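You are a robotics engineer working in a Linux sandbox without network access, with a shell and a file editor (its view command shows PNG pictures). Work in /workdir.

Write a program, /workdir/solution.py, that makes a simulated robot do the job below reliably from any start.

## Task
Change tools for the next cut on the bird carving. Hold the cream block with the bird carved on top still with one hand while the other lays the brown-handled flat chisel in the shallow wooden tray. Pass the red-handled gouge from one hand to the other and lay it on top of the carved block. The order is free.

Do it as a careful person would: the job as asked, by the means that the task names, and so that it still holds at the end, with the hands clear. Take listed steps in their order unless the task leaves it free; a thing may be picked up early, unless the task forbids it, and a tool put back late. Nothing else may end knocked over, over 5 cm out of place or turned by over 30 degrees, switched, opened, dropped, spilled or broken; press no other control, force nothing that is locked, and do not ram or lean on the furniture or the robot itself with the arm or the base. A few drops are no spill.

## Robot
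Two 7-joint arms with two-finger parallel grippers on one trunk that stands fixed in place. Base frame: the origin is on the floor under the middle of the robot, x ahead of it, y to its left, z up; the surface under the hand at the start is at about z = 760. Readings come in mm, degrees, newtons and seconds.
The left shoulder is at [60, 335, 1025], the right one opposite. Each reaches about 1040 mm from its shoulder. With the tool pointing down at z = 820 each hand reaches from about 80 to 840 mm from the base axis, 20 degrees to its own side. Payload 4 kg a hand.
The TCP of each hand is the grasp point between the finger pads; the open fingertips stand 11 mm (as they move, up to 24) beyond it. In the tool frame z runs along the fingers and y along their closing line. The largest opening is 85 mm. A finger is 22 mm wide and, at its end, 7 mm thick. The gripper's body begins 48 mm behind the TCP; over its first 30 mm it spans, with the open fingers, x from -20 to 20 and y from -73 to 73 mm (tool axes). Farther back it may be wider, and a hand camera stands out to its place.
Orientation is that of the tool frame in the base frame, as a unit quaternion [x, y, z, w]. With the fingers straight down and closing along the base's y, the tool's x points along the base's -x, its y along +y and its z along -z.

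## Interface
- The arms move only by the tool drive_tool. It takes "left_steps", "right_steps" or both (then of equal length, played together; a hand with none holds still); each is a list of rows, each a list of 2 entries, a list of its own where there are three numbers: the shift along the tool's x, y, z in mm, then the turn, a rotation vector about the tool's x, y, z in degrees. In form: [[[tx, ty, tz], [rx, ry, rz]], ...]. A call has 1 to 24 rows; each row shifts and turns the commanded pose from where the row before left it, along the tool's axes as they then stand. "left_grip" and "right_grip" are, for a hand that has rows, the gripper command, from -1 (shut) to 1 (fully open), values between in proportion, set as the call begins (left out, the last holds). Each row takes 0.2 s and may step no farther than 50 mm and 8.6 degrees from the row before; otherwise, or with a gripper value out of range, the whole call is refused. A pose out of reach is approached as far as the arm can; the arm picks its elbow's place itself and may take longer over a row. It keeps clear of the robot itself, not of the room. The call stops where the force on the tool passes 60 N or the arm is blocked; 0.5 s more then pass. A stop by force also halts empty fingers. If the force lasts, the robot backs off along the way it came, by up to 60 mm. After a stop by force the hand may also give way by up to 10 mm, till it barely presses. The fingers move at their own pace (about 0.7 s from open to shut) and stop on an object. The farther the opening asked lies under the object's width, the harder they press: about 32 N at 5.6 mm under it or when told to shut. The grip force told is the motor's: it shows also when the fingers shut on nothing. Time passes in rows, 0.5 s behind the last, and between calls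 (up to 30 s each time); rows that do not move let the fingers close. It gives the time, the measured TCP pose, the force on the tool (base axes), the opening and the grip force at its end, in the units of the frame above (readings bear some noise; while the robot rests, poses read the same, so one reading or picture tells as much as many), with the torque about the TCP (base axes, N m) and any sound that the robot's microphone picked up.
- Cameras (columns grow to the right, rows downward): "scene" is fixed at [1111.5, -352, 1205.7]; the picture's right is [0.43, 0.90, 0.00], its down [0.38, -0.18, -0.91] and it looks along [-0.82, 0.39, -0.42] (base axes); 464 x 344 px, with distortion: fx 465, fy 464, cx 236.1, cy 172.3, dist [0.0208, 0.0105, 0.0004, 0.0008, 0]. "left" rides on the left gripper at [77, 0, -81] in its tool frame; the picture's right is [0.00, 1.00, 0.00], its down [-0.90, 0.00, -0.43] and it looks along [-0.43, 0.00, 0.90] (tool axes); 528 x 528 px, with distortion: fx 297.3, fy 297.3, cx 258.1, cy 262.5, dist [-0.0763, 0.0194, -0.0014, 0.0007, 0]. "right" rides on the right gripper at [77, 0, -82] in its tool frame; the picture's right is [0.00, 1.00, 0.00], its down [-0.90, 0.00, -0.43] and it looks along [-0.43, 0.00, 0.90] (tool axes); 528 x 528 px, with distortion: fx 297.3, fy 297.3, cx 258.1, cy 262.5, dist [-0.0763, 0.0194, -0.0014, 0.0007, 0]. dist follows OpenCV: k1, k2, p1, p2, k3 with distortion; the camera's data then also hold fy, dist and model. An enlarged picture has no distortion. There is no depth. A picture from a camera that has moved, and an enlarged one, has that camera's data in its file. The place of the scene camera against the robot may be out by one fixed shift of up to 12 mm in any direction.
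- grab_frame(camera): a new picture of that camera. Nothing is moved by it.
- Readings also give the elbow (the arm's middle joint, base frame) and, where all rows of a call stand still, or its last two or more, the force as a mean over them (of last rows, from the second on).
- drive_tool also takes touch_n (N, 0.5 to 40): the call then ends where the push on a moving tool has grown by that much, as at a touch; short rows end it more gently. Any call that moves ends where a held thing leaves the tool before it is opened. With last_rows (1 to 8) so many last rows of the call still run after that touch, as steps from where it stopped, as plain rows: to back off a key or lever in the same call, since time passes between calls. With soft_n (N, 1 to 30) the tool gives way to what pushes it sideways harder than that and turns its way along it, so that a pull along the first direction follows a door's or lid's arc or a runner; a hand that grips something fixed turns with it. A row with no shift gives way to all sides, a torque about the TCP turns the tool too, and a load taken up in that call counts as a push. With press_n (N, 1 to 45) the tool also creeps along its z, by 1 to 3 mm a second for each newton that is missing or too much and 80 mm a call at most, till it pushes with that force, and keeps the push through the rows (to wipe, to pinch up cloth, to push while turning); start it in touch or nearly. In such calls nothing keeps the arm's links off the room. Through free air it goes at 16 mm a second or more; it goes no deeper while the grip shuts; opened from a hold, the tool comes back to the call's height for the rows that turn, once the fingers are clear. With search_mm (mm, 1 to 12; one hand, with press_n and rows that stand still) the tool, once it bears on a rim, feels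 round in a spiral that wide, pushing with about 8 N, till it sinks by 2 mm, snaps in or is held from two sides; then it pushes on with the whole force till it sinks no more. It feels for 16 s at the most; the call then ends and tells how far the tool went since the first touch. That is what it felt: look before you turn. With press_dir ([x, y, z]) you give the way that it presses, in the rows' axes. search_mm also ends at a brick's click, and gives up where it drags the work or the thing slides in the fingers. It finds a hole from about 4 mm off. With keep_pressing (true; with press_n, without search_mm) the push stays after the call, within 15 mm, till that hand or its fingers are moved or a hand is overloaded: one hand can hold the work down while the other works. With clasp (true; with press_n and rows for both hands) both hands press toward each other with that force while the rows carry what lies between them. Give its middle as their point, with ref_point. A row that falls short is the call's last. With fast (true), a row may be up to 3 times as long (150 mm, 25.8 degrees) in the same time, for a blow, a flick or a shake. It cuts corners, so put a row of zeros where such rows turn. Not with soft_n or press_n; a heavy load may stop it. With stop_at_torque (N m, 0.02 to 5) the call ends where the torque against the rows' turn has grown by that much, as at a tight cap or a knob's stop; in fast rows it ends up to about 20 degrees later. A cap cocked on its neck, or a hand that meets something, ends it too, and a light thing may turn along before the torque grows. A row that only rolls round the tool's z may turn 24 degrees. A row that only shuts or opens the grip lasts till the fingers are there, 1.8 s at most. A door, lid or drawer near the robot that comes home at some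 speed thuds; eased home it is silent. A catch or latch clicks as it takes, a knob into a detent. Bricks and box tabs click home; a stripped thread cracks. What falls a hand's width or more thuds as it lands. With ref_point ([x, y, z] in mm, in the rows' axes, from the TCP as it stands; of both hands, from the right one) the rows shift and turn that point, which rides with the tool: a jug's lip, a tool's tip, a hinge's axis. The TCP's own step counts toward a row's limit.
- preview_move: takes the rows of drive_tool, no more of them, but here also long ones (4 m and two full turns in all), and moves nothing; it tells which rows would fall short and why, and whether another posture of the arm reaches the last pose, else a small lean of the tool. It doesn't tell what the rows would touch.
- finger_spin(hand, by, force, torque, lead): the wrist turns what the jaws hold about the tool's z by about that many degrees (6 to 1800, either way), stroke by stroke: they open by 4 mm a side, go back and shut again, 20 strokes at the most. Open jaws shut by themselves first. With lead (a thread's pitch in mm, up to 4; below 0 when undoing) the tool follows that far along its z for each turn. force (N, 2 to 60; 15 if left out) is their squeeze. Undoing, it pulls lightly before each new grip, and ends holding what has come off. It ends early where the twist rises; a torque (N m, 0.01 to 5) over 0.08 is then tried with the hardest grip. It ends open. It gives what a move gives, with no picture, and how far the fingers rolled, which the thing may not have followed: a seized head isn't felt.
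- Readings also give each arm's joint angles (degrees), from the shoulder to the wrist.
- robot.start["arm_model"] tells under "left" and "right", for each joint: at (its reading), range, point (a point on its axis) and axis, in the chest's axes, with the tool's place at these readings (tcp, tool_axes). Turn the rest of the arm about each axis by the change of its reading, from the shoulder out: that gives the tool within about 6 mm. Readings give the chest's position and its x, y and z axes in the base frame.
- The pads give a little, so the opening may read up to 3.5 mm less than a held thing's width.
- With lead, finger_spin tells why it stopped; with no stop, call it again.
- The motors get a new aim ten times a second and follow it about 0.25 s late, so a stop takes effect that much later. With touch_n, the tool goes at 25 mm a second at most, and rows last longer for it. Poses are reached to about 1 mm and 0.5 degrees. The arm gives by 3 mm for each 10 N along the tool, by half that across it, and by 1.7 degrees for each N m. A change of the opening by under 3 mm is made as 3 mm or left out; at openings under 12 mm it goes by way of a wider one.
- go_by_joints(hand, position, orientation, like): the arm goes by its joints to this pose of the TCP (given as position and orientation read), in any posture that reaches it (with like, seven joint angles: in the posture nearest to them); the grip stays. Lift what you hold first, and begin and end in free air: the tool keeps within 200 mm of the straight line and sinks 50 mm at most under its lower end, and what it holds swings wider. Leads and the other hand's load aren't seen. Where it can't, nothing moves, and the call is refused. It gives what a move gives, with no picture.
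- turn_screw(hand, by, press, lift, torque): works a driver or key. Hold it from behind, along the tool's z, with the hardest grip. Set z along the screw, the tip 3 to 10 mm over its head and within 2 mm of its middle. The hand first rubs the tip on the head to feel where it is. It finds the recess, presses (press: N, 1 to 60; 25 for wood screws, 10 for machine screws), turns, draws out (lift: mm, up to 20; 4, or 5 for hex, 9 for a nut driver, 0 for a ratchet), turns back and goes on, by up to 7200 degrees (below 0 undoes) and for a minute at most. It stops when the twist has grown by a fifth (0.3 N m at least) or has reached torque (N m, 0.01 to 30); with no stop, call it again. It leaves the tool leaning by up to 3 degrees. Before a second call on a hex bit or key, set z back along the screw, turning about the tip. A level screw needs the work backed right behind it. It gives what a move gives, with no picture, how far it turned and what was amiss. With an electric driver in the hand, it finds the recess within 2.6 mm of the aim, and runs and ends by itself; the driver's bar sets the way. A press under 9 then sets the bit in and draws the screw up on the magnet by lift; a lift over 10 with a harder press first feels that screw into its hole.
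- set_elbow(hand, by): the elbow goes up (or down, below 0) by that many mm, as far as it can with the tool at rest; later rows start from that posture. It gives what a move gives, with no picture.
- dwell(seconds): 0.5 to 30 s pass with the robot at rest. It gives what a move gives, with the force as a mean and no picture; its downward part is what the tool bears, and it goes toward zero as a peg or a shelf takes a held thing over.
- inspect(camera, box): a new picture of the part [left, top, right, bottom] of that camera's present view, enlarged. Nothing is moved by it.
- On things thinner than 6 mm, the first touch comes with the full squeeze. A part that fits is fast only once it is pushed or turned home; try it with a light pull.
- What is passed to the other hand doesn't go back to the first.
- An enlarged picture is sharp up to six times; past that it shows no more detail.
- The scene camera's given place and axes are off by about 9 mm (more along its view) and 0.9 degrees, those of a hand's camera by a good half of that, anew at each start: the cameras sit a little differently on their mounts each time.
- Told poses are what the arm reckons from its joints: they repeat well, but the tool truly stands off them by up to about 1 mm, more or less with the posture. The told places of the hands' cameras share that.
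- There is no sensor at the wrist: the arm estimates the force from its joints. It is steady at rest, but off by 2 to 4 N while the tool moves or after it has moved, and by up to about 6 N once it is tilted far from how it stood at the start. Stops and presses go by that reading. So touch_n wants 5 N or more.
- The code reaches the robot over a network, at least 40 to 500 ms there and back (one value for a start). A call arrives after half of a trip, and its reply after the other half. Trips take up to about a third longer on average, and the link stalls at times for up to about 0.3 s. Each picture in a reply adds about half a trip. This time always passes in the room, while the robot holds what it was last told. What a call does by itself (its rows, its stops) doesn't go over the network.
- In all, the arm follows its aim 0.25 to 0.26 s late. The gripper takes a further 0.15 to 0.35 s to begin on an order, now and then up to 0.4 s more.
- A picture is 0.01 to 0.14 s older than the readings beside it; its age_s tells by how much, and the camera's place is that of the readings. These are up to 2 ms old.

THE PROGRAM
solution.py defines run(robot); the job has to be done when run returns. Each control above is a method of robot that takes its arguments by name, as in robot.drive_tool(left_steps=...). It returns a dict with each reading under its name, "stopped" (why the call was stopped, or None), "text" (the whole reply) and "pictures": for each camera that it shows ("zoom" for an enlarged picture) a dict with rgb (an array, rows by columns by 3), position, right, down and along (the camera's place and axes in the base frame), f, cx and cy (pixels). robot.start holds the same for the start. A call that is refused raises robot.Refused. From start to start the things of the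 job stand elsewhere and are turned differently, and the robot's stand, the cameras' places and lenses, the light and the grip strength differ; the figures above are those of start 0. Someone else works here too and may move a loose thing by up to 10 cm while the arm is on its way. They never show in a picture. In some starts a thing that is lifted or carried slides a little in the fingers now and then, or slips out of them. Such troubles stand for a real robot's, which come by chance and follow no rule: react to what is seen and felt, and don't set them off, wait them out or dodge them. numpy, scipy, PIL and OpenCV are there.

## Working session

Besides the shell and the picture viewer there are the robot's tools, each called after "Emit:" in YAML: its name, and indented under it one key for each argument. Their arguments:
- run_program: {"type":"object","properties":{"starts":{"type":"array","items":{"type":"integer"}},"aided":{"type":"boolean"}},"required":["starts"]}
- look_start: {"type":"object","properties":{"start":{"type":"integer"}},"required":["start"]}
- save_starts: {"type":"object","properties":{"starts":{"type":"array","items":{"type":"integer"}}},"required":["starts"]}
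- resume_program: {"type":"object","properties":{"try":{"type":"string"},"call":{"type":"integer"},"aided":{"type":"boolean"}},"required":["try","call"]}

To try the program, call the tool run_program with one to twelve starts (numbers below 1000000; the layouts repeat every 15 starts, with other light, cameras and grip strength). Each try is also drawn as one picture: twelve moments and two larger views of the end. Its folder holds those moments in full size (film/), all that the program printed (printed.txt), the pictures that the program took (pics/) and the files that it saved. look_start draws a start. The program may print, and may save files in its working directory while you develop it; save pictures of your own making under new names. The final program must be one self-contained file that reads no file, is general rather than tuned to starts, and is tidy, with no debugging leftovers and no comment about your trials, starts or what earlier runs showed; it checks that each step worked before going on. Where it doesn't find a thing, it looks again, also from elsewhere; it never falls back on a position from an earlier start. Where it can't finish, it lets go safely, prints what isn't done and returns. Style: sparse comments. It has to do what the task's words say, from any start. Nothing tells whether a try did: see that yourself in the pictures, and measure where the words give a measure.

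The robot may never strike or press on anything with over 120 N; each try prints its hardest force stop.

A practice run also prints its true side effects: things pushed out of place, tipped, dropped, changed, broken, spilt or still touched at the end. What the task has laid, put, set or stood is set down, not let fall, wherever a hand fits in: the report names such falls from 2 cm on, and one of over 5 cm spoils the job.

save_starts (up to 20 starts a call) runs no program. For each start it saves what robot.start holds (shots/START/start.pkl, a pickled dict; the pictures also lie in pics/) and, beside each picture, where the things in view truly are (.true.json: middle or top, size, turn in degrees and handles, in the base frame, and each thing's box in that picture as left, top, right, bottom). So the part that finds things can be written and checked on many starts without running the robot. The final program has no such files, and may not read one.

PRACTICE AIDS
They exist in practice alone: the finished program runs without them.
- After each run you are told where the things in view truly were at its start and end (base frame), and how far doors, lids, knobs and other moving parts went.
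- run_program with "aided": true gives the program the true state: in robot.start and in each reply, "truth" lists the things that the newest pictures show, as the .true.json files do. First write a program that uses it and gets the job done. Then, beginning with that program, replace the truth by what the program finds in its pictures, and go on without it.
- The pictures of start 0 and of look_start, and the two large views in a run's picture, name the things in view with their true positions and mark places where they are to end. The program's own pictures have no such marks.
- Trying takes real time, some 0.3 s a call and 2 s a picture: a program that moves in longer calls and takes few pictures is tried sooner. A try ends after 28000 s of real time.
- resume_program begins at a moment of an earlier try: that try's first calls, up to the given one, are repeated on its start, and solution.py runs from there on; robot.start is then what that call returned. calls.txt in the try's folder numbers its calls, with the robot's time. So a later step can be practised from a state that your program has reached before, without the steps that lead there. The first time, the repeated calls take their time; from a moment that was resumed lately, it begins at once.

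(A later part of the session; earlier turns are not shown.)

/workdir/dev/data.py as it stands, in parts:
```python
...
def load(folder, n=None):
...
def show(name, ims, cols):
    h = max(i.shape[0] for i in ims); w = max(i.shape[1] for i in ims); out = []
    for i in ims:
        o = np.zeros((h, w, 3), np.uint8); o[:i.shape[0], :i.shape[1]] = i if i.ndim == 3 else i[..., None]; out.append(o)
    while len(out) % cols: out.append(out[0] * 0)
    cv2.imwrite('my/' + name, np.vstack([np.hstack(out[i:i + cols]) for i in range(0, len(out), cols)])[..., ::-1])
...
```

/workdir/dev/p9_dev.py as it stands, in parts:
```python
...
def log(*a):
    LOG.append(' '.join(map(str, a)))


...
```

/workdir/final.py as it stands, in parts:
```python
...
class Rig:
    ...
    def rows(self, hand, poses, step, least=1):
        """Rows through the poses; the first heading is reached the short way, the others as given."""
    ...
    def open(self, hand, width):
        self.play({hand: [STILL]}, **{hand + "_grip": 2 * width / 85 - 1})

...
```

Emit:
run_program:
  starts: [100,101,102,103,104,105,106,107]

```text
start 100: the program ran to its end; ended at 337 s after 161 calls; force stops 0; side effects: none; picture: runs/014_start100/film.png
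truly, at the start (base frame, mm): carved bird block middle [641.0, -226.0, 791.0], turned -180.0 degrees; flat chisel middle [559.0, -29.0, 771.0], turned -25.0 degrees; tool tray top [317.0, -8.0, 765.0], turned -170.0 degrees; narrow gouge middle [289.0, 189.0, 771.0], turned -170.0 degrees; rubber carving mat middle [580.0, -385.0, 761.0], turned -87.0 degrees; wide gouge middle [309.0, 36.0, 776.0], turned -168.0 degrees; tool tray middle [317.0, -8.0, 771.0], turned -170.0 degrees; sanding block middle [565.0, 285.0, 775.0], turned -10.0 degrees; eraser middle [730.0, -430.0, 766.0], turned -70.0 degrees; art brush middle [525.0, -600.0, 765.0], turned -87.0 degrees; source knob middle [682.0, -589.0, 822.0], turned to 0.0 degrees (shut 0.0, open 70.0)
truly, at the end (base frame, mm): carved bird block middle [641.0, -226.0, 791.0], turned -180.0 degrees; flat chisel middle [319.0, -26.0, 776.0], turned 10.0 degrees; tool tray top [317.0, -8.0, 765.0], turned -170.0 degrees; narrow gouge middle [642.0, -227.0, 832.0], turned -90.0 degrees; sanding block middle [565.0, 285.0, 775.0], turned -10.0 degrees; rubber carving mat middle [580.0, -385.0, 761.0], turned -87.0 degrees; amplifier power switch middle [679.0, -539.0, 823.0], turned to -22.0 degrees (shut -22.0, open 22.0); art brush middle [525.0, -600.0, 765.0], turned -87.0 degrees; eraser middle [730.0, -430.0, 766.0], turned -70.0 degrees; plain basswood block middle [760.0, 475.0, 791.0], turned -82.0 degrees; leather strop middle [590.0, 644.0, 767.0], turned 6.0 degrees; amplifier middle [700.0, -600.0, 787.0], turned -90.0 degrees; control key middle [765.0, 262.0, 776.0], slid to -0.0 (shut 0.0, open 3.0)
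truly, parts that move: source knob turns from 0 (shut) to 70 (open) degrees: 0 at the start, 0 to 0 on the way, 0 at the end; volume knob turns from 0 (shut) to 270 (open) degrees: 0 at the start, 0 to 0 on the way, 0 at the end; control key slides from 0 (shut) to 3 (open) mm: -0 at the start, -0 to -0 on the way, -0 at the end; function key slides from 0 (shut) to 3 (open) mm: -0 at the start, -0 to -0 on the way, -0 at the end; alt key slides from 0 (shut) to 3 (open) mm: -0 at the start, -0 to -0 on the way, -0 at the end; shift key slides from 0 (shut) to 3 (open) mm: -0 at the start, -0 to -0 on the way, -0 at the end; letter z key slides from 0 (shut) to 3 (open) mm: -0 at the start, -0 to -0 on the way, -0 at the end; caps lock key slides from 0 (shut) to 3 (open) mm: -0 at the start, -0 to -0 on the way, -0 at the end
With the chisel: the fingers missed the chisel.

start 101: the program ran to its end; ended at 447 s after 215 calls; force stops 0; side effects: none; picture: runs/014_start101/film.png
truly, at the start (base frame, mm): carved bird block middle [753.0, -178.0, 791.0], turned 178.0 degrees; flat chisel middle [609.0, -29.0, 771.0], turned -25.0 degrees; tool tray top [401.0, -161.0, 765.0], turned -4.0 degrees; narrow gouge middle [449.0, 213.0, 771.0], turned -82.0 degrees; rubber carving mat middle [630.0, -385.0, 761.0], turned -87.0 degrees; wide gouge middle [398.0, -206.0, 776.0], turned -2.0 degrees; tool tray middle [401.0, -161.0, 771.0], turned -4.0 degrees; amplifier power switch middle [729.0, -539.0, 823.0], turned to -22.0 degrees (shut -22.0, open 22.0); sanding block middle [615.0, 285.0, 775.0], turned -10.0 degrees; art brush middle [575.0, -600.0, 765.0], turned -87.0 degrees; eraser middle [780.0, -430.0, 766.0], turned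 -70.0 degrees; source knob middle [732.0, -589.0, 822.0], turned to 0.0 degrees (shut 0.0, open 70.0); amplifier middle [750.0, -600.0, 787.0], turned -90.0 degrees; wood chip middle [690.0, -30.0, 761.0], turned -90.0 degrees; pencil middle [836.0, -321.0, 764.0], turned -87.0 degrees; volume knob middle [735.0, -645.0, 822.0], turned to 0.0 degrees (shut 0.0, open 270.0)
truly, at the end (base frame, mm): carved bird block middle [753.0, -178.0, 791.0], turned 178.0 degrees; flat chisel middle [403.0, -144.0, 776.0], turned -4.0 degrees; tool tray top [401.0, -161.0, 765.0], turned -4.0 degrees; narrow gouge middle [752.0, -179.0, 832.0], turned -2.0 degrees; wide gouge middle [398.0, -206.0, 776.0], turned -2.0 degrees; sanding block middle [615.0, 285.0, 775.0], turned -10.0 degrees; rubber carving mat middle [630.0, -385.0, 761.0], turned -87.0 degrees; tool tray middle [401.0, -161.0, 771.0], turned -4.0 degrees; art brush middle [575.0, -600.0, 765.0], turned -87.0 degrees; amplifier power switch middle [729.0, -539.0, 823.0], turned to -22.0 degrees (shut -22.0, open 22.0); source knob middle [732.0, -589.0, 822.0], turned to 0.0 degrees (shut 0.0, open 70.0)
truly, parts that move: amplifier power switch turns from -22 (shut) to 22 (open) degrees: -22 at the start, -22 to -22 on the way, -22 at the end; source knob turns from 0 (shut) to 70 (open) degrees: 0 at the start, 0 to 0 on the way, 0 at the end; volume knob turns from 0 (shut) to 270 (open) degrees: 0 at the start, 0 to 0 on the way, 0 at the end; control key slides from 0 (shut) to 3 (open) mm: -0 at the start, -0 to -0 on the way, -0 at the end; function key slides from 0 (shut) to 3 (open) mm: -0 at the start, -0 to -0 on the way, -0 at the end; alt key slides from 0 (shut) to 3 (open) mm: -0 at the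 start, -0 to -0 on the way, -0 at the end; shift key slides from 0 (shut) to 3 (open) mm: -0 at the start, -0 to -0 on the way, -0 at the end; letter z key slides from 0 (shut) to 3 (open) mm: -0 at the start, -0 to -0 on the way, -0 at the end
With the gouge: the right hand did not get there: stopped in row 5 (right hand): the held thing left the tool; the commanded pose is now the measured one.
With the gouge: the right hand did not get there: stopped in row 5 (right hand): the held thing left the tool; the commanded pose is now the measured one.
With the gouge: the right hand did not get there: stopped in row 5 (right hand): the held thing left the tool; the commanded pose is now the measured one.

start 102: the program ran to its end; ended at 363 s after 162 calls; force stops 0; side effects: none; picture: runs/014_start102/film.png
truly, at the start (base frame, mm): carved bird block middle [654.0, -205.0, 791.0], turned -162.0 degrees; flat chisel middle [609.0, -29.0, 771.0], turned -25.0 degrees; tool tray top [397.0, -279.0, 765.0], turned 13.0 degrees; narrow gouge middle [508.0, -121.0, 771.0], turned 8.0 degrees; art brush middle [575.0, -600.0, 765.0], turned -87.0 degrees; wide gouge middle [407.0, -323.0, 776.0], turned 15.0 degrees; rubber carving mat middle [630.0, -385.0, 761.0], turned -87.0 degrees; amplifier power switch middle [729.0, -539.0, 823.0], turned to -22.0 degrees (shut -22.0, open 22.0); source knob middle [732.0, -589.0, 822.0], turned to 0.0 degrees (shut 0.0, open 70.0); tool tray middle [397.0, -279.0, 771.0], turned 13.0 degrees; amplifier middle [750.0, -600.0, 787.0], turned -90.0 degrees; eraser middle [780.0, -430.0, 766.0], turned -70.0 degrees; sanding block middle [615.0, 285.0, 775.0], turned -10.0 degrees
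truly, at the end (base frame, mm): carved bird block middle [654.0, -205.0, 791.0], turned -162.0 degrees; flat chisel middle [393.0, -263.0, 776.0], turned 12.0 degrees; tool tray top [397.0, -279.0, 765.0], turned 13.0 degrees; narrow gouge middle [654.0, -206.0, 832.0], turned -72.0 degrees; wide gouge middle [407.0, -323.0, 776.0], turned 15.0 degrees; tool tray middle [397.0, -279.0, 771.0], turned 13.0 degrees; sanding block middle [615.0, 285.0, 775.0], turned -10.0 degrees; rubber carving mat middle [630.0, -385.0, 761.0], turned -87.0 degrees; art brush middle [575.0, -600.0, 765.0], turned -87.0 degrees; amplifier power switch middle [729.0, -539.0, 823.0], turned to -22.0 degrees (shut -22.0, open 22.0); source knob middle [732.0, -589.0, 822.0], turned to 0.0 degrees (shut 0.0, open 70.0)
truly, parts that move: amplifier power switch turns from -22 (shut) to 22 (open) degrees: -22 at the start, -22 to -22 on the way, -22 at the end; source knob turns from 0 (shut) to 70 (open) degrees: 0 at the start, 0 to 0 on the way, 0 at the end; control key slides from 0 (shut) to 3 (open) mm: -0 at the start, -0 to -0 on the way, -0 at the end; function key slides from 0 (shut) to 3 (open) mm: -0 at the start, -0 to -0 on the way, -0 at the end; alt key slides from 0 (shut) to 3 (open) mm: -0 at the start, -0 to -0 on the way, -0 at the end; shift key slides from 0 (shut) to 3 (open) mm: -0 at the start, -0 to -0 on the way, -0 at the end; letter z key slides from 0 (shut) to 3 (open) mm: -0 at the start, -0 to -0 on the way, -0 at the end; caps lock key slides from 0 (shut) to 3 (open) mm: -0 at the start, -0 to -0 on the way, -0 at the end
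With the chisel: the fingers missed the chisel.

start 103: the program ran to its end; ended at 407 s after 214 calls; force stops 0; side effects: none; picture: runs/014_start103/film.png
truly, at the start (base frame, mm): carved bird block middle [743.0, -242.0, 791.0], turned 174.0 degrees; flat chisel middle [609.0, -29.0, 771.0], turned -25.0 degrees; tool tray top [357.0, -374.0, 765.0], turned 111.0 degrees; narrow gouge middle [375.0, 44.0, 771.0], turned -118.0 degrees; rubber carving mat middle [630.0, -385.0, 761.0], turned -87.0 degrees; wide gouge middle [399.0, -358.0, 776.0], turned 113.0 degrees; tool tray middle [357.0, -374.0, 771.0], turned 111.0 degrees; amplifier power switch middle [729.0, -539.0, 823.0], turned to -22.0 degrees (shut -22.0, open 22.0); art brush middle [575.0, -600.0, 765.0], turned -87.0 degrees; source knob middle [732.0, -589.0, 822.0], turned to 0.0 degrees (shut 0.0, open 70.0); eraser middle [780.0, -430.0, 766.0], turned -70.0 degrees; volume knob middle [735.0, -645.0, 822.0], turned to 0.0 degrees (shut 0.0, open 270.0); amplifier middle [750.0, -600.0, 787.0], turned -90.0 degrees; speaker plug middle [777.0, -653.0, 826.0], turned -90.0 degrees; wood chip middle [690.0, -30.0, 761.0], turned -90.0 degrees; wood chip middle [680.0, -74.0, 761.0], turned -91.0 degrees
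truly, at the end (base frame, mm): carved bird block middle [743.0, -242.0, 791.0], turned 174.0 degrees; flat chisel middle [341.0, -385.0, 776.0], turned -73.0 degrees; tool tray top [357.0, -374.0, 765.0], turned 111.0 degrees; narrow gouge middle [745.0, -241.0, 832.0], turned -6.0 degrees; wide gouge middle [399.0, -358.0, 776.0], turned 113.0 degrees; tool tray middle [357.0, -374.0, 771.0], turned 111.0 degrees; sanding block middle [615.0, 285.0, 775.0], turned -10.0 degrees; rubber carving mat middle [630.0, -385.0, 761.0], turned -87.0 degrees; art brush middle [575.0, -600.0, 765.0], turned -87.0 degrees; amplifier power switch middle [729.0, -539.0, 823.0], turned to -22.0 degrees (shut -22.0, open 22.0); source knob middle [732.0, -589.0, 822.0], turned to 0.0 degrees (shut 0.0, open 70.0)
truly, parts that move: amplifier power switch turns from -22 (shut) to 22 (open) degrees: -22 at the start, -22 to -22 on the way, -22 at the end; source knob turns from 0 (shut) to 70 (open) degrees: 0 at the start, 0 to 0 on the way, 0 at the end; volume knob turns from 0 (shut) to 270 (open) degrees: 0 at the start, 0 to 0 on the way, 0 at the end; control key slides from 0 (shut) to 3 (open) mm: -0 at the start, -0 to -0 on the way, -0 at the end; function key slides from 0 (shut) to 3 (open) mm: -0 at the start, -0 to -0 on the way, -0 at the end; alt key slides from 0 (shut) to 3 (open) mm: -0 at the start, -0 to -0 on the way, -0 at the end; shift key slides from 0 (shut) to 3 (open) mm: -0 at the start, -0 to -0 on the way, -0 at the end; letter z key slides from 0 (shut) to 3 (open) mm: -0 at the start, -0 to -0 on the way, -0 at the end
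With the gouge: the gouge slipped out.
With the gouge: the left hand did not get there: stopped in row 7 (left hand): the held thing left the tool; the commanded pose is now the measured one.
With the gouge: the fingers landed on something before they were round the gouge.

start 104: the program ran to its end; ended at 342 s after 157 calls; force stops 0; side effects: none; picture: runs/014_start104/film.png
truly, at the start (base frame, mm): carved bird block middle [592.0, -193.0, 791.0], turned 175.0 degrees; flat chisel middle [609.0, 21.0, 771.0], turned -25.0 degrees; tool tray top [354.0, -140.0, 765.0], turned 74.0 degrees; narrow gouge middle [329.0, 242.0, 771.0], turned 52.0 degrees; rubber carving mat middle [630.0, -335.0, 761.0], turned -87.0 degrees; wide gouge middle [397.0, -153.0, 776.0], turned 76.0 degrees; sanding block middle [615.0, 335.0, 775.0], turned -10.0 degrees; tool tray middle [354.0, -140.0, 771.0], turned 74.0 degrees; wood chip middle [690.0, 20.0, 761.0], turned -90.0 degrees; eraser middle [780.0, -380.0, 766.0], turned -70.0 degrees; art brush middle [575.0, -550.0, 765.0], turned -87.0 degrees; source knob middle [732.0, -539.0, 822.0], turned to 0.0 degrees (shut 0.0, open 70.0); pencil middle [836.0, -271.0, 764.0], turned -87.0 degrees; control key middle [815.0, 312.0, 776.0], slid to -0.0 (shut 0.0, open 3.0); function key middle [827.0, 292.0, 776.0], slid to -0.0 (shut 0.0, open 3.0); alt key middle [840.0, 272.0, 776.0], slid to -0.0 (shut 0.0, open 3.0)
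truly, at the end (base frame, mm): carved bird block middle [592.0, -193.0, 791.0], turned 175.0 degrees; flat chisel middle [337.0, -135.0, 776.0], turned -106.0 degrees; tool tray top [354.0, -140.0, 765.0], turned 74.0 degrees; narrow gouge middle [590.0, -193.0, 832.0], turned 85.0 degrees; sanding block middle [615.0, 335.0, 775.0], turned -10.0 degrees; rubber carving mat middle [630.0, -335.0, 761.0], turned -87.0 degrees; wide gouge middle [397.0, -153.0, 776.0], turned 76.0 degrees; tool tray middle [354.0, -140.0, 771.0], turned 74.0 degrees; art brush middle [575.0, -550.0, 765.0], turned -87.0 degrees; amplifier power switch middle [729.0, -489.0, 823.0], turned to -22.0 degrees (shut -22.0, open 22.0); source knob middle [732.0, -539.0, 822.0], turned to 0.0 degrees (shut 0.0, open 70.0); volume knob middle [735.0, -595.0, 822.0], turned to 0.0 degrees (shut 0.0, open 270.0)
truly, parts that move: source knob turns from 0 (shut) to 70 (open) degrees: 0 at the start, 0 to 0 on the way, 0 at the end; control key slides from 0 (shut) to 3 (open) mm: -0 at the start, -0 to -0 on the way, -0 at the end; function key slides from 0 (shut) to 3 (open) mm: -0 at the start, -0 to -0 on the way, -0 at the end; alt key slides from 0 (shut) to 3 (open) mm: -0 at the start, -0 to -0 on the way, -0 at the end; shift key slides from 0 (shut) to 3 (open) mm: -0 at the start, -0 to -0 on the way, -0 at the end; letter z key slides from 0 (shut) to 3 (open) mm: -0 at the start, -0 to -0 on the way, -0 at the end; volume knob turns from 0 (shut) to 270 (open) degrees: 0 at the start, 0 to 0 on the way, 0 at the end; letter x key slides from 0 (shut) to 3 (open) mm: -0 at the start, -0 to -0 on the way, -0 at the end
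With the chisel: the chisel has been moved.

start 105: the program ran to its end; ended at 346 s after 167 calls; force stops 0; side effects: none; picture: runs/014_start105/film.png
truly, at the start (base frame, mm): carved bird block middle [655.0, -143.0, 791.0], turned -179.0 degrees; flat chisel middle [659.0, 71.0, 771.0], turned -25.0 degrees; tool tray top [479.0, -210.0, 765.0], turned 9.0 degrees; narrow gouge middle [450.0, 86.0, 771.0], turned -88.0 degrees; wide gouge middle [486.0, -255.0, 776.0], turned 11.0 degrees; tool tray middle [479.0, -210.0, 771.0], turned 9.0 degrees; rubber carving mat middle [680.0, -285.0, 761.0], turned -87.0 degrees; wood chip middle [730.0, 26.0, 761.0], turned -91.0 degrees; wood chip middle [740.0, 70.0, 761.0], turned -90.0 degrees; wood chip middle [748.0, 52.0, 761.0], turned -90.0 degrees; wood chip middle [747.0, 43.0, 761.0], turned -90.0 degrees
truly, at the end (base frame, mm): carved bird block middle [655.0, -143.0, 791.0], turned -179.0 degrees; flat chisel middle [477.0, -193.0, 776.0], turned 11.0 degrees; tool tray top [479.0, -210.0, 765.0], turned 9.0 degrees; narrow gouge middle [655.0, -144.0, 832.0], turned 1.0 degrees; wide gouge middle [486.0, -255.0, 776.0], turned 11.0 degrees; tool tray middle [479.0, -210.0, 771.0], turned 9.0 degrees; sanding block middle [665.0, 385.0, 775.0], turned -10.0 degrees; art brush middle [625.0, -500.0, 765.0], turned -87.0 degrees; rubber carving mat middle [680.0, -285.0, 761.0], turned -87.0 degrees; amplifier power switch middle [779.0, -439.0, 823.0], turned to -22.0 degrees (shut -22.0, open 22.0); source knob middle [782.0, -489.0, 822.0], turned to 0.0 degrees (shut 0.0, open 70.0)
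truly, parts that move: control key slides from 0 (shut) to 3 (open) mm: -0 at the start, -0 to -0 on the way, -0 at the end; function key slides from 0 (shut) to 3 (open) mm: -0 at the start, -0 to -0 on the way, -0 at the end; amplifier power switch turns from -22 (shut) to 22 (open) degrees: -22 at the start, -22 to -22 on the way, -22 at the end; source knob turns from 0 (shut) to 70 (open) degrees: 0 at the start, 0 to 0 on the way, 0 at the end; alt key slides from 0 (shut) to 3 (open) mm: -0 at the start, -0 to -0 on the way, -0 at the end; shift key slides from 0 (shut) to 3 (open) mm: -0 at the start, -0 to -0 on the way, -0 at the end; volume knob turns from 0 (shut) to 270 (open) degrees: 0 at the start, 0 to 0 on the way, 0 at the end

start 106: the program ran to its end; ended at 333 s after 157 calls; force stops 0; side effects: none; picture: runs/014_start106/film.png
truly, at the start (base frame, mm): carved bird block middle [659.0, -128.0, 791.0], turned -124.0 degrees; flat chisel middle [559.0, 71.0, 771.0], turned -25.0 degrees; tool tray top [327.0, -93.0, 765.0], turned 74.0 degrees; narrow gouge middle [349.0, 336.0, 771.0], turned 43.0 degrees; sanding block middle [565.0, 385.0, 775.0], turned -10.0 degrees; rubber carving mat middle [580.0, -285.0, 761.0], turned -87.0 degrees; wide gouge middle [370.0, -105.0, 776.0], turned 76.0 degrees; tool tray middle [327.0, -93.0, 771.0], turned 74.0 degrees; wood chip middle [640.0, 70.0, 761.0], turned -90.0 degrees; wood chip middle [648.0, 52.0, 761.0], turned -90.0 degrees; wood chip middle [647.0, 43.0, 761.0], turned -90.0 degrees; wood chip middle [630.0, 26.0, 761.0], turned -91.0 degrees; amplifier power switch middle [679.0, -439.0, 823.0], turned to -22.0 degrees (shut -22.0, open 22.0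); control key middle [765.0, 362.0, 776.0], slid to -0.0 (shut 0.0, open 3.0); function key middle [777.0, 342.0, 776.0], slid to -0.0 (shut 0.0, open 3.0); eraser middle [730.0, -330.0, 766.0], turned -70.0 degrees
truly, at the end (base frame, mm): carved bird block middle [659.0, -128.0, 791.0], turned -124.0 degrees; flat chisel middle [309.0, -89.0, 776.0], turned -105.0 degrees; tool tray top [327.0, -93.0, 765.0], turned 74.0 degrees; narrow gouge middle [661.0, -127.0, 832.0], turned 11.0 degrees; sanding block middle [565.0, 385.0, 775.0], turned -10.0 degrees; art brush middle [525.0, -500.0, 765.0], turned -87.0 degrees; rubber carving mat middle [580.0, -285.0, 761.0], turned -87.0 degrees; amplifier power switch middle [679.0, -439.0, 823.0], turned to -22.0 degrees (shut -22.0, open 22.0); source knob middle [682.0, -489.0, 822.0], turned to 0.0 degrees (shut 0.0, open 70.0); volume knob middle [685.0, -545.0, 822.0], turned to 0.0 degrees (shut 0.0, open 270.0); wide gouge middle [370.0, -105.0, 776.0], turned 76.0 degrees; amplifier middle [700.0, -500.0, 787.0], turned -90.0 degrees; tool tray middle [327.0, -93.0, 771.0], turned 74.0 degrees; speaker plug middle [727.0, -553.0, 826.0], turned -90.0 degrees; eraser middle [730.0, -330.0, 766.0], turned -70.0 degrees; control key middle [765.0, 362.0, 776.0], slid to -0.0 (shut 0.0, open 3.0)
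truly, parts that move: amplifier power switch turns from -22 (shut) to 22 (open) degrees: -22 at the start, -22 to -22 on the way, -22 at the end; control key slides from 0 (shut) to 3 (open) mm: -0 at the start, -0 to -0 on the way, -0 at the end; function key slides from 0 (shut) to 3 (open) mm: -0 at the start, -0 to -0 on the way, -0 at the end; source knob turns from 0 (shut) to 70 (open) degrees: 0 at the start, 0 to 0 on the way, 0 at the end; volume knob turns from 0 (shut) to 270 (open) degrees: 0 at the start, 0 to 0 on the way, 0 at the end; alt key slides from 0 (shut) to 3 (open) mm: -0 at the start, -0 to -0 on the way, -0 at the end; space bar slides from 0 (shut) to 3 (open) mm: -0 at the start, -0 to -0 on the way, -0 at the end; letter z key slides from 0 (shut) to 3 (open) mm: -0 at the start, -0 to -0 on the way, -0 at the end
With the chisel: the chisel has been moved.

start 107: the program ran to its end; ended at 224 s after 118 calls; force stops 0; side effects: none; picture: runs/014_start107/film.png
truly, at the start (base frame, mm): carved bird block middle [816.0, -87.0, 791.0], turned 152.0 degrees; flat chisel middle [659.0, 21.0, 771.0], turned -25.0 degrees; tool tray top [486.0, -200.0, 765.0], turned -104.0 degrees; narrow gouge middle [458.0, 124.0, 771.0], turned 134.0 degrees; wide gouge middle [442.0, -189.0, 776.0], turned -102.0 degrees; tool tray middle [486.0, -200.0, 771.0], turned -104.0 degrees; rubber carving mat middle [680.0, -335.0, 761.0], turned -87.0 degrees; sanding block middle [665.0, 335.0, 775.0], turned -10.0 degrees; art brush middle [625.0, -550.0, 765.0], turned -87.0 degrees
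truly, at the end (base frame, mm): carved bird block middle [816.0, -87.0, 791.0], turned 152.0 degrees; flat chisel middle [502.0, -206.0, 776.0], turned -104.0 degrees; tool tray top [486.0, -200.0, 765.0], turned -104.0 degrees; narrow gouge middle [816.0, -84.0, 832.0], turned 62.0 degrees; wide gouge middle [442.0, -189.0, 776.0], turned -102.0 degrees; tool tray middle [486.0, -200.0, 771.0], turned -104.0 degrees; sanding block middle [665.0, 335.0, 775.0], turned -10.0 degrees; rubber carving mat middle [680.0, -335.0, 761.0], turned -87.0 degrees; art brush middle [625.0, -550.0, 765.0], turned -87.0 degrees; amplifier power switch middle [779.0, -489.0, 823.0], turned to -22.0 degrees (shut -22.0, open 22.0)
truly, parts that move: control key slides from 0 (shut) to 3 (open) mm: -0 at the start, -0 to -0 on the way, -0 at the end; function key slides from 0 (shut) to 3 (open) mm: -0 at the start, -0 to -0 on the way, -0 at the end; alt key slides from 0 (shut) to 3 (open) mm: -0 at the start, -0 to -0 on the way, -0 at the end; shift key slides from 0 (shut) to 3 (open) mm: -0 at the start, -0 to -0 on the way, -0 at the end; letter z key slides from 0 (shut) to 3 (open) mm: -0 at the start, -0 to -0 on the way, -0 at the end; letter x key slides from 0 (shut) to 3 (open) mm: -0 at the start, -0 to -0 on the way, -0 at the end; amplifier power switch turns from -22 (shut) to 22 (open) degrees: -22 at the start, -22 to -22 on the way, -22 at the end; space bar slides from 0 (shut) to 3 (open) mm: -0 at the start, -0 to -0 on the way, -0 at the end
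```

```bash
cd /workdir; cut -c1-230 runs/014_start101/log.txt | grep -v '^search \(block\|tray\|wide\)' | sed -n '/plan_pass/,$p'
```

```text
plan_pass giver left grip [ 9.   0.  18.  17.8] 0.88 at [492.6 157.2 831.9 390.   18. ] take [-55.  180.   24.   15.6] 0.81 (1.7s)
check gouge q 0.85 [449.5 211.8 770.5 278.    0. ] shot 29 (0.0s)
check gouge q 0.79 [450.  212.4 770.5 278.    0. ] shot 30 (0.0s)
feel left touched False at [452.2 197.8 787.5 -82.2  18. ] aim [452.  198.  787.4 278.   18. ] width 48.1 (0.0s)
in_hand gouge [ 9.   0.  18.  17.8] -> [10.5  0.  18.  17.8] [478.3 149.3 814.6  30.2   0. ] shot 32 (0.0s)
feel right touched False at [ 426.6  119.8  829.5 -150.2   23.8] aim [426.5 119.2 828.8 210.2  24. ] width 48.1 (0.0s)
   stop in row 5 (right hand): the held thing left the tool t 194.7
   sound ['heard: thud'] t 194.7
recover t 203.4 (0.0s)
tour t 223.1 shots 45 (0.3s)
search chisel q 0.86 [ 401.4 -144.4  775.5  355.8   -1. ] (0.3s)
search gouge q 0.86 [484.2 149.2 770.5  31.6   0. ] (12.7s)
check gouge q 0.75 [481.4 149.9 770.5  31.6   0. ] shot 45 (0.0s)
check gouge q 0.66 [481.7 149.5 770.5  32.    0. ] shot 46 (0.0s)
feel right touched False at [467.3 140.7 786.6  31.8 -12.1] aim [468.5 141.2 787.1  32.  -12. ] width 48.8 (0.0s)
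   stop in row 5 (right hand): the held thing left the tool t 258.0
recover t 273.4 (0.0s)
tour t 292.9 shots 59 (0.3s)
search chisel q 0.86 [ 401.4 -144.4  775.5  355.8   -1. ] (0.3s)
search gouge q 0.85 [487.7 130.7 770.5  32.6   0. ] (12.5s)
check gouge q 0.75 [484.5 131.1 770.5  32.6   0. ] shot 59 (0.0s)
check gouge q 0.67 [485.  130.2 770.5  32.6   0. ] shot 60 (0.0s)
feel right touched False at [471.6 122.1 787.6  32.6 -12.1] aim [471.9 121.9 787.1  32.6 -12. ] width 48.5 (0.0s)
   stop in row 5 (right hand): the held thing left the tool t 326.8
recover t 343.7 (0.0s)
tour t 365.2 shots 73 (0.3s)
search chisel q 0.86 [ 401.4 -144.4  775.5  355.8   -1. ] (0.3s)
search gouge q 0.88 [464.5 168.4 770.5  12.    0. ] (12.6s)
check gouge q 0.80 [462.3 169.  770.5  12.    0. ] shot 73 (0.0s)
check gouge q 0.77 [462.4 168.5 770.5  12.    0. ] shot 74 (0.0s)
feel right touched False at [447.3 165.3 786.8  12.  -12. ] aim [447.2 165.3 787.1  12.  -12. ] width 48.5 (0.0s)
in_hand gouge [-12.    0.  -12.   16.9] -> [-12.    0.  -12.   16.9] [ 750.7 -178.7  867.8   -2.3    0.1] shot 75 (0.0s)
check block q 0.80 [ 751.5 -178.1  818.    -2.8    0. ] shot 75 (0.0s)
   stop in row 13 (right hand): touch t 411.4
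feel right touched True at [ 736.  -177.4  848.4   -2.5  -12.3] aim [ 736.  -177.4  839.1   -2.3  -12. ] width 21.3 (0.0s)
tour t 446.3 shots 88 (0.3s)
search chisel q 0.86 [ 401.4 -144.4  775.5  355.8   -1. ] (0.3s)
search gouge q 0.85 [ 751.  -179.   831.5   -2.7    0. ] (0.3s)
end t 446.3 cpu 86
```

```bash
cd /workdir; cut -c1-230 runs/014_start103/log.txt | grep -v '^search \(block\|tray\|wide\)' | sed -n '/plan_pass/,$p'
```

```text
plan_pass giver left grip [ 9.   0.  18.  17.8] 0.80 at [494.5   0.  831.9 360.   18. ] take [-55.  180.   24.   15.6] 0.82 (1.7s)
check gouge q 0.88 [375.6  45.4 770.5 241.2   0. ] shot 29 (0.0s)
check gouge q 0.72 [375.4  45.  770.5 241.6   0. ] shot 30 (0.0s)
feel left touched False at [ 367.9   32.4  787.9 -118.2   18. ] aim [368.5  32.2 787.4 241.6  18. ] width 47.9 (0.0s)
   stop in row 1 (left hand): the held thing left the tool t 176.1
recover t 187.1 (0.0s)
tour t 207.0 shots 43 (0.3s)
search chisel q 0.73 [ 341.4 -385.1  773.5  287.6    0. ] (0.3s)
search gouge q 0.83 [380.3  44.7 770.5 250.    0. ] (0.3s)
plan_pass giver left grip [ 9.   0.  18.  17.8] 0.81 at [494.5   0.  831.9 360.   18. ] take [-55.  180.   24.   15.6] 0.82 (1.7s)
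check gouge q 0.84 [380.5  45.2 770.5 250.    0. ] shot 43 (0.0s)
check gouge q 0.84 [380.5  45.2 770.5 249.6   0. ] shot 44 (0.0s)
feel left touched False at [ 375.7   31.5  787.7 -110.5   18.1] aim [375.4  31.6 787.4 249.6  18. ] width 47.9 (0.0s)
   stop in row 7 (left hand): the held thing left the tool t 227.6
recover t 240.4 (0.0s)
tour t 259.2 shots 57 (0.3s)
search chisel q 0.73 [ 341.4 -385.1  773.5  287.6    0. ] (0.3s)
search gouge q 0.83 [429.   43.9 770.5 277.4   0. ] (12.4s)
plan_pass giver left grip [ 9.   0.  18.  17.8] 0.84 at [494.5   0.  831.9 360.   18. ] take [-55.  180.   24.   15.6] 0.82 (1.7s)
check gouge q 0.81 [428.3  45.3 770.5 277.    0. ] shot 57 (0.0s)
check gouge q 0.80 [427.8  45.7 770.5 277.    0. ] shot 58 (0.0s)
   stop in row 3 (left hand): touch t 286.3
feel left touched True at [430.   31.8 808.7 -83.2  17.9] aim [429.5  31.3 787.4 277.   18. ] width 47.9 (0.0s)
recover t 299.0 (0.0s)
tour t 319.5 shots 71 (0.3s)
search chisel q 0.75 [ 341.4 -385.1  773.5  287.2    0. ] (0.3s)
search gouge q 0.83 [429.   43.9 770.5 277.4   0. ] (0.3s)
plan_pass giver left grip [ 9.   0.  18.  17.8] 0.84 at [494.5   0.  831.9 360.   18. ] take [-55.  180.   24.   15.6] 0.82 (1.6s)
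check gouge q 0.80 [428.8  45.4 770.5 277.4   0. ] shot 71 (0.0s)
check gouge q 0.81 [428.2  45.8 770.5 277.    0. ] shot 72 (0.0s)
feel left touched False at [430.   31.  786.8 -82.6  17.9] aim [430.   31.4 787.4 277.   18. ] width 29.2 (0.0s)
in_hand gouge [ 9.   0.  18.  17.8] -> [ 9.   0.  18.  17.8] [480.3   0.2 815.8   0.   -0.3] shot 74 (0.0s)
feel right touched False at [ 418.6    0.   830.9 -179.9   23.5] aim [419.    0.2 830.3 180.   23.7] width 48.5 (0.0s)
in_hand gouge [-55.  180.   24.   15.6] -> [-56.5 180.   26.   15.6] [ 744.  -242.5  865.1   -6.5   -2. ] shot 75 (0.0s)
check block q 0.78 [ 744.8 -240.4  818.    83.8    0. ] shot 75 (0.0s)
   stop in row 13 (right hand): touch t 378.9
feel right touched True at [ 682.  -232.8  846.1  173.6   26.6] aim [ 681.9 -233.1  836.5  173.5   26. ] width 21.2 (0.0s)
tour t 406.3 shots 88 (0.4s)
search chisel q 0.73 [ 341.3 -384.6  773.5  287.6    0. ] (0.3s)
search gouge q 0.85 [ 745.4 -239.9  832.5   -7.7    0. ] (0.3s)
end t 406.3 cpu 67
```

```bash
cd /workdir; grep -n -B3 -A3 '286.3' runs/014_start103/calls.txt | cut -c1-400; cat > dev/t32.py <<'E'
exec(open('/workdir/dev/data.py').read())
rig, shots = load('runs/014_start103')
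show('a.png', [shots[i]['pic']['rgb'] for i in (57, 58)], 2)
E
python dev/t32.py
```

```text
137-137 283.8 s drive_tool
138-138 284.0 s grab_frame
139-139 284.9 s drive_tool
140:140 286.3 s drive_tool
141-141 287.6 s drive_tool
142-142 288.4 s drive_tool
143-143 289.3 s drive_tool
```

View /workdir/my/a.png

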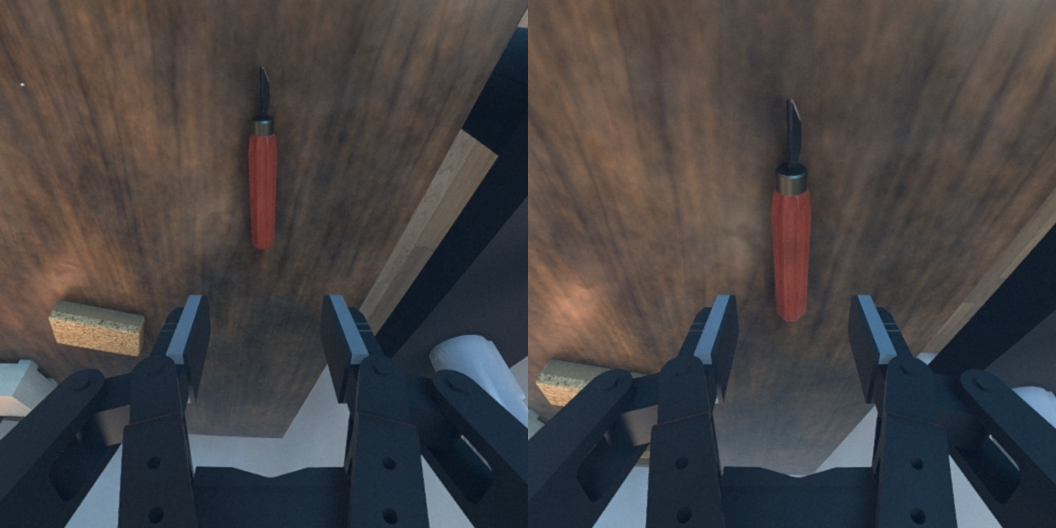

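```bash
cd /workdir; python - <<'E'
import glob,re,numpy as np
n=0;rows=[]
for f in sorted(glob.glob('runs/*/log.txt')):
    for l in open(f):
        m=re.match(r'feel (\w+) touched (\w+) at \[(.*?)\] aim \[(.*?)\] width ([\d.]+)',l)
        if m:
            n+=1
            a=np.array(m[3].split(),float);b=np.array(m[4].split(),float)
            if m[2]=='True': rows.append((np.linalg.norm(a[:3]-b[:3]),float(m[5]),f))
print(n,len(rows))
for kind,sel in (('open',lambda w:w>27.5),('tool',lambda w:15<w<=27.5),('shut',lambda w:w<=15)):
    r=sorted([x for x in rows if sel(x[1])])
    print(kind,len(r),np.percentile([x[0] for x in r],[0,10,50,90,100]).round(1))
    for x in r[-7:]: print('   %.1f w %.0f %s'%x)
E
```

```text
282 140
open 25 [11.9 12.  13.5 16.3 21.3]
   14.5 w 40 runs/007_start28/log.txt
   15.0 w 64 runs/011_start18/log.txt
   15.2 w 72 runs/011_start18/log.txt
   15.7 w 70 runs/011_start18/log.txt
   16.7 w 69 runs/011_start23/log.txt
   19.0 w 64 runs/011_start25/log.txt
   21.3 w 48 runs/014_start103/log.txt
tool 79 [ 5.8  8.3 10.1 15.8 83.5]
   16.9 w 21 runs/011_start27/log.txt
   17.3 w 21 runs/007_start24/log.txt
   19.0 w 21 runs/011_start18/log.txt
   20.2 w 21 runs/014_start103/log.txt
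   23.1 w 21 runs/013_start30/log.txt
   26.0 w 21 runs/013_start44/log.txt
   83.5 w 21 runs/013_start44/log.txt
shut 36 [ 1.1 13.4 13.7 14.3 15.1]
   14.2 w 0 runs/012_start35/log.txt
   14.3 w 0 runs/012_start23/log.txt
   14.3 w 0 runs/013_start32/log.txt
   14.3 w 0 runs/014_start102/log.txt
   14.4 w 0 runs/014_start102/log.txt
   14.5 w 0 runs/014_start107/log.txt
   15.1 w 0 runs/014_start103/log.txt
```

```bash
cd /workdir; for r in 014_start103 011_start27 011_start18 013_start30; do echo == $r; grep -B4 'touched True.*width 2[01]' runs/$r/log.txt | cut -c1-200 | grep -v '^--' | grep -v 'keep_hold\|^check'; done
```

```text
== 014_start103
in_hand chisel [-12.  180.   24.   18.6] -> [-13.5 180.   24.   18.6] [ 341.8 -381.2  813.7  -68.5   -0.4] shot 16 (0.0s)
   stop in row 7 (left hand): touch t 115.6
feel left touched True at [ 334.9 -364.6  802.7  110.    24.1] aim [ 334.9 -365.6  782.5  470.    24. ] width 21.2 (0.0s)
feel right touched False at [ 418.6    0.   830.9 -179.9   23.5] aim [419.    0.2 830.3 180.   23.7] width 48.5 (0.0s)
in_hand gouge [-55.  180.   24.   15.6] -> [-56.5 180.   26.   15.6] [ 744.  -242.5  865.1   -6.5   -2. ] shot 75 (0.0s)
   stop in row 13 (right hand): touch t 378.9
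feel right touched True at [ 682.  -232.8  846.1  173.6   26.6] aim [ 681.9 -233.1  836.5  173.5   26. ] width 21.2 (0.0s)
== 011_start27
in_hand chisel [-12.   0.   0.  15.] -> [-12.   0.   0.  17.] [ 392.8 -261.3  812.1   12.7   -0.1] err [-0.1  0.8  3.1 -0.3 -0.1] shot 28 (0.0s)
   stopped drive_tool stopped in row 11 (left hand): the force on the tool changed by as much as was asked; the commanded pose now lies on the row's line, as far along as the tool got t 160.8
feel left touched True at [ 380.2 -262.8  796.    11.1   -0. ] aim [ 380.4 -262.9  782.5   11.     0. ] width 21.2 (0.0s)
feel right touched False at [493.   -7.5 828.8 -30.3  23.9] aim [493.3  -7.9 829.4 -30.2  24. ] width 48.4 (0.0s)
in_hand gouge [ 7.5  0.  24.  15.6] -> [ 9.   0.  24.  15.6] [ 645.6 -206.5  866.6  -72.6   -0.5] err [-2.5  0.3 -0.4  0.4 -0.5] shot 59 (0.0s)
   stopped drive_tool stopped in row 13 (right hand): the force on the tool changed by as much as was asked; the commanded pose now lies on the row's line, as far along as the tool got t 325.0
feel right touched True at [492.9  -7.5 786.9 -30.3  23.9] aim [492.6  -7.3 770.  -30.3  24. ] width 21.2 (0.0s)
feel right touched False at [470.5   4.5 785.6 -30.4   0. ] aim [470.8   5.  785.5 330.    0. ] width 48.0 (0.0s)
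in_hand gouge [-12.   0.   0.  15.] -> [-12.   0.   0.  15.] [ 646.2 -204.4  868.4  -27.3   -0.1] err [-1.4  1.1  0.4 -0.3 -0.1] shot 74 (0.0s)
   stopped drive_tool stopped in row 11 (right hand): the force on the tool changed by as much as was asked; the commanded pose now lies on the row's line, as far along as the tool got t 408.1
feel right touched True at [ 637.1 -201.3  847.7  -27.4   -0.4] aim [ 636.3 -200.7  837.5  -27.3    0. ] width 21.2 (0.0s)
== 011_start18
   stopped drive_tool stopped in row 1 (left hand): the held thing left the tool; the commanded pose is now the measured one t 198.2
   stopped drive_tool stopped in row 6 (left hand): the held thing left the tool; the commanded pose is now the measured one t 201.8
   stopped drive_tool stopped in row 4 (left hand): the held thing left the tool; the commanded pose is now the measured one t 203.6
   stopped drive_tool stopped in row 13 (right hand): the force on the tool changed by as much as was asked; the commanded pose now lies on the row's line, as far along as the tool got t 206.8
feel right touched True at [556.5  85.2 789.  -37.3  12.1] aim [557.3  85.4 770.  -37.3  12.1] width 21.1 (0.0s)
in_hand chisel [-12. 180.   0.  15.] -> [-12. 180.   0.  15.] [316.9  -4.5 815.1 -50.1   0. ] err [ 1.   0.4  0.1 -0.1  0. ] shot 78 (0.0s)
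   stopped drive_tool stopped in row 11 (right hand): the force on the tool changed by as much as was asked; the commanded pose now lies on the row's line, as far along as the tool got t 471.2
feel right touched True at [307.7   5.5 790.3 130.2  -0.1] aim [307.8   5.6 780.5 490.    0. ] width 21.1 (0.0s)
feel left touched False at [579.6  62.3 823.8  89.9  26.2] aim [580.7  62.6 823.5  89.9  26.1] width 48.5 (0.0s)
in_hand gouge [-56.5 180.   24.   15.6] -> [-56.5 180.   24.   21.6] [563.6 249.5 862.3 -96.9   0. ] err [ 2.6 -0.1  0.3  0.1  0. ] shot 95 (0.0s)
   stopped drive_tool stopped in row 12 (left hand): the force on the tool changed by as much as was asked; the commanded pose now lies on the row's line, as far along as the tool got t 584.1
feel left touched True at [572.6 317.9 851.2  83.   24.3] aim [572.  318.  842.2  83.1  24. ] width 21.1 (0.0s)
== 013_start30
in_hand chisel [-12.  180.   12.   16.9] -> [-15.  180.   12.   16.9] [ 480.6 -193.2  815.7 -350.8   -0. ] err [ 3.5 -0.8  4.7  0.2 -0. ] shot 16 (0.0s)
   stop in row 13 (left hand): touch t 106.5
feel left touched True at [652.6  80.5 793.1 155.2  12.6] aim [652.1  81.9 770.  155.7  12.4] width 21.2 (0.0s)
in_hand chisel [-12.  180.   12.   16.9] -> [-13.5 180.   12.   16.9] [ 480.2 -192.5  814.7 -350.9    0.2] err [ 3.2 -0.   4.7  0.1  0.2] shot 33 (0.0s)
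   stop in row 9 (left hand): touch t 193.9
feel left touched True at [ 460.9 -195.5  797.7 -170.9   12.1] aim [ 461.7 -195.7  782.1  189.2   12. ] width 21.2 (0.0s)
feel right touched False at [419.9  49.3 829.6 179.6  23.5] aim [419.1  49.8 830.2 179.9  23.7] width 47.6 (0.0s)
in_hand gouge [-55.  180.   24.   15.6] -> [-58.  180.   24.   15.6] [ 664.6 -139.6  868.   -30.1    0.3] err [ 2.1 -0.6  3.  -0.1  0.3] shot 64 (0.0s)
   stop in row 12 (right hand): touch t 378.1
feel right touched True at [ 606.6 -104.6  846.   150.    24.4] aim [ 606.4 -105.1  836.8  149.9   24. ] width 21.2 (0.0s)
```

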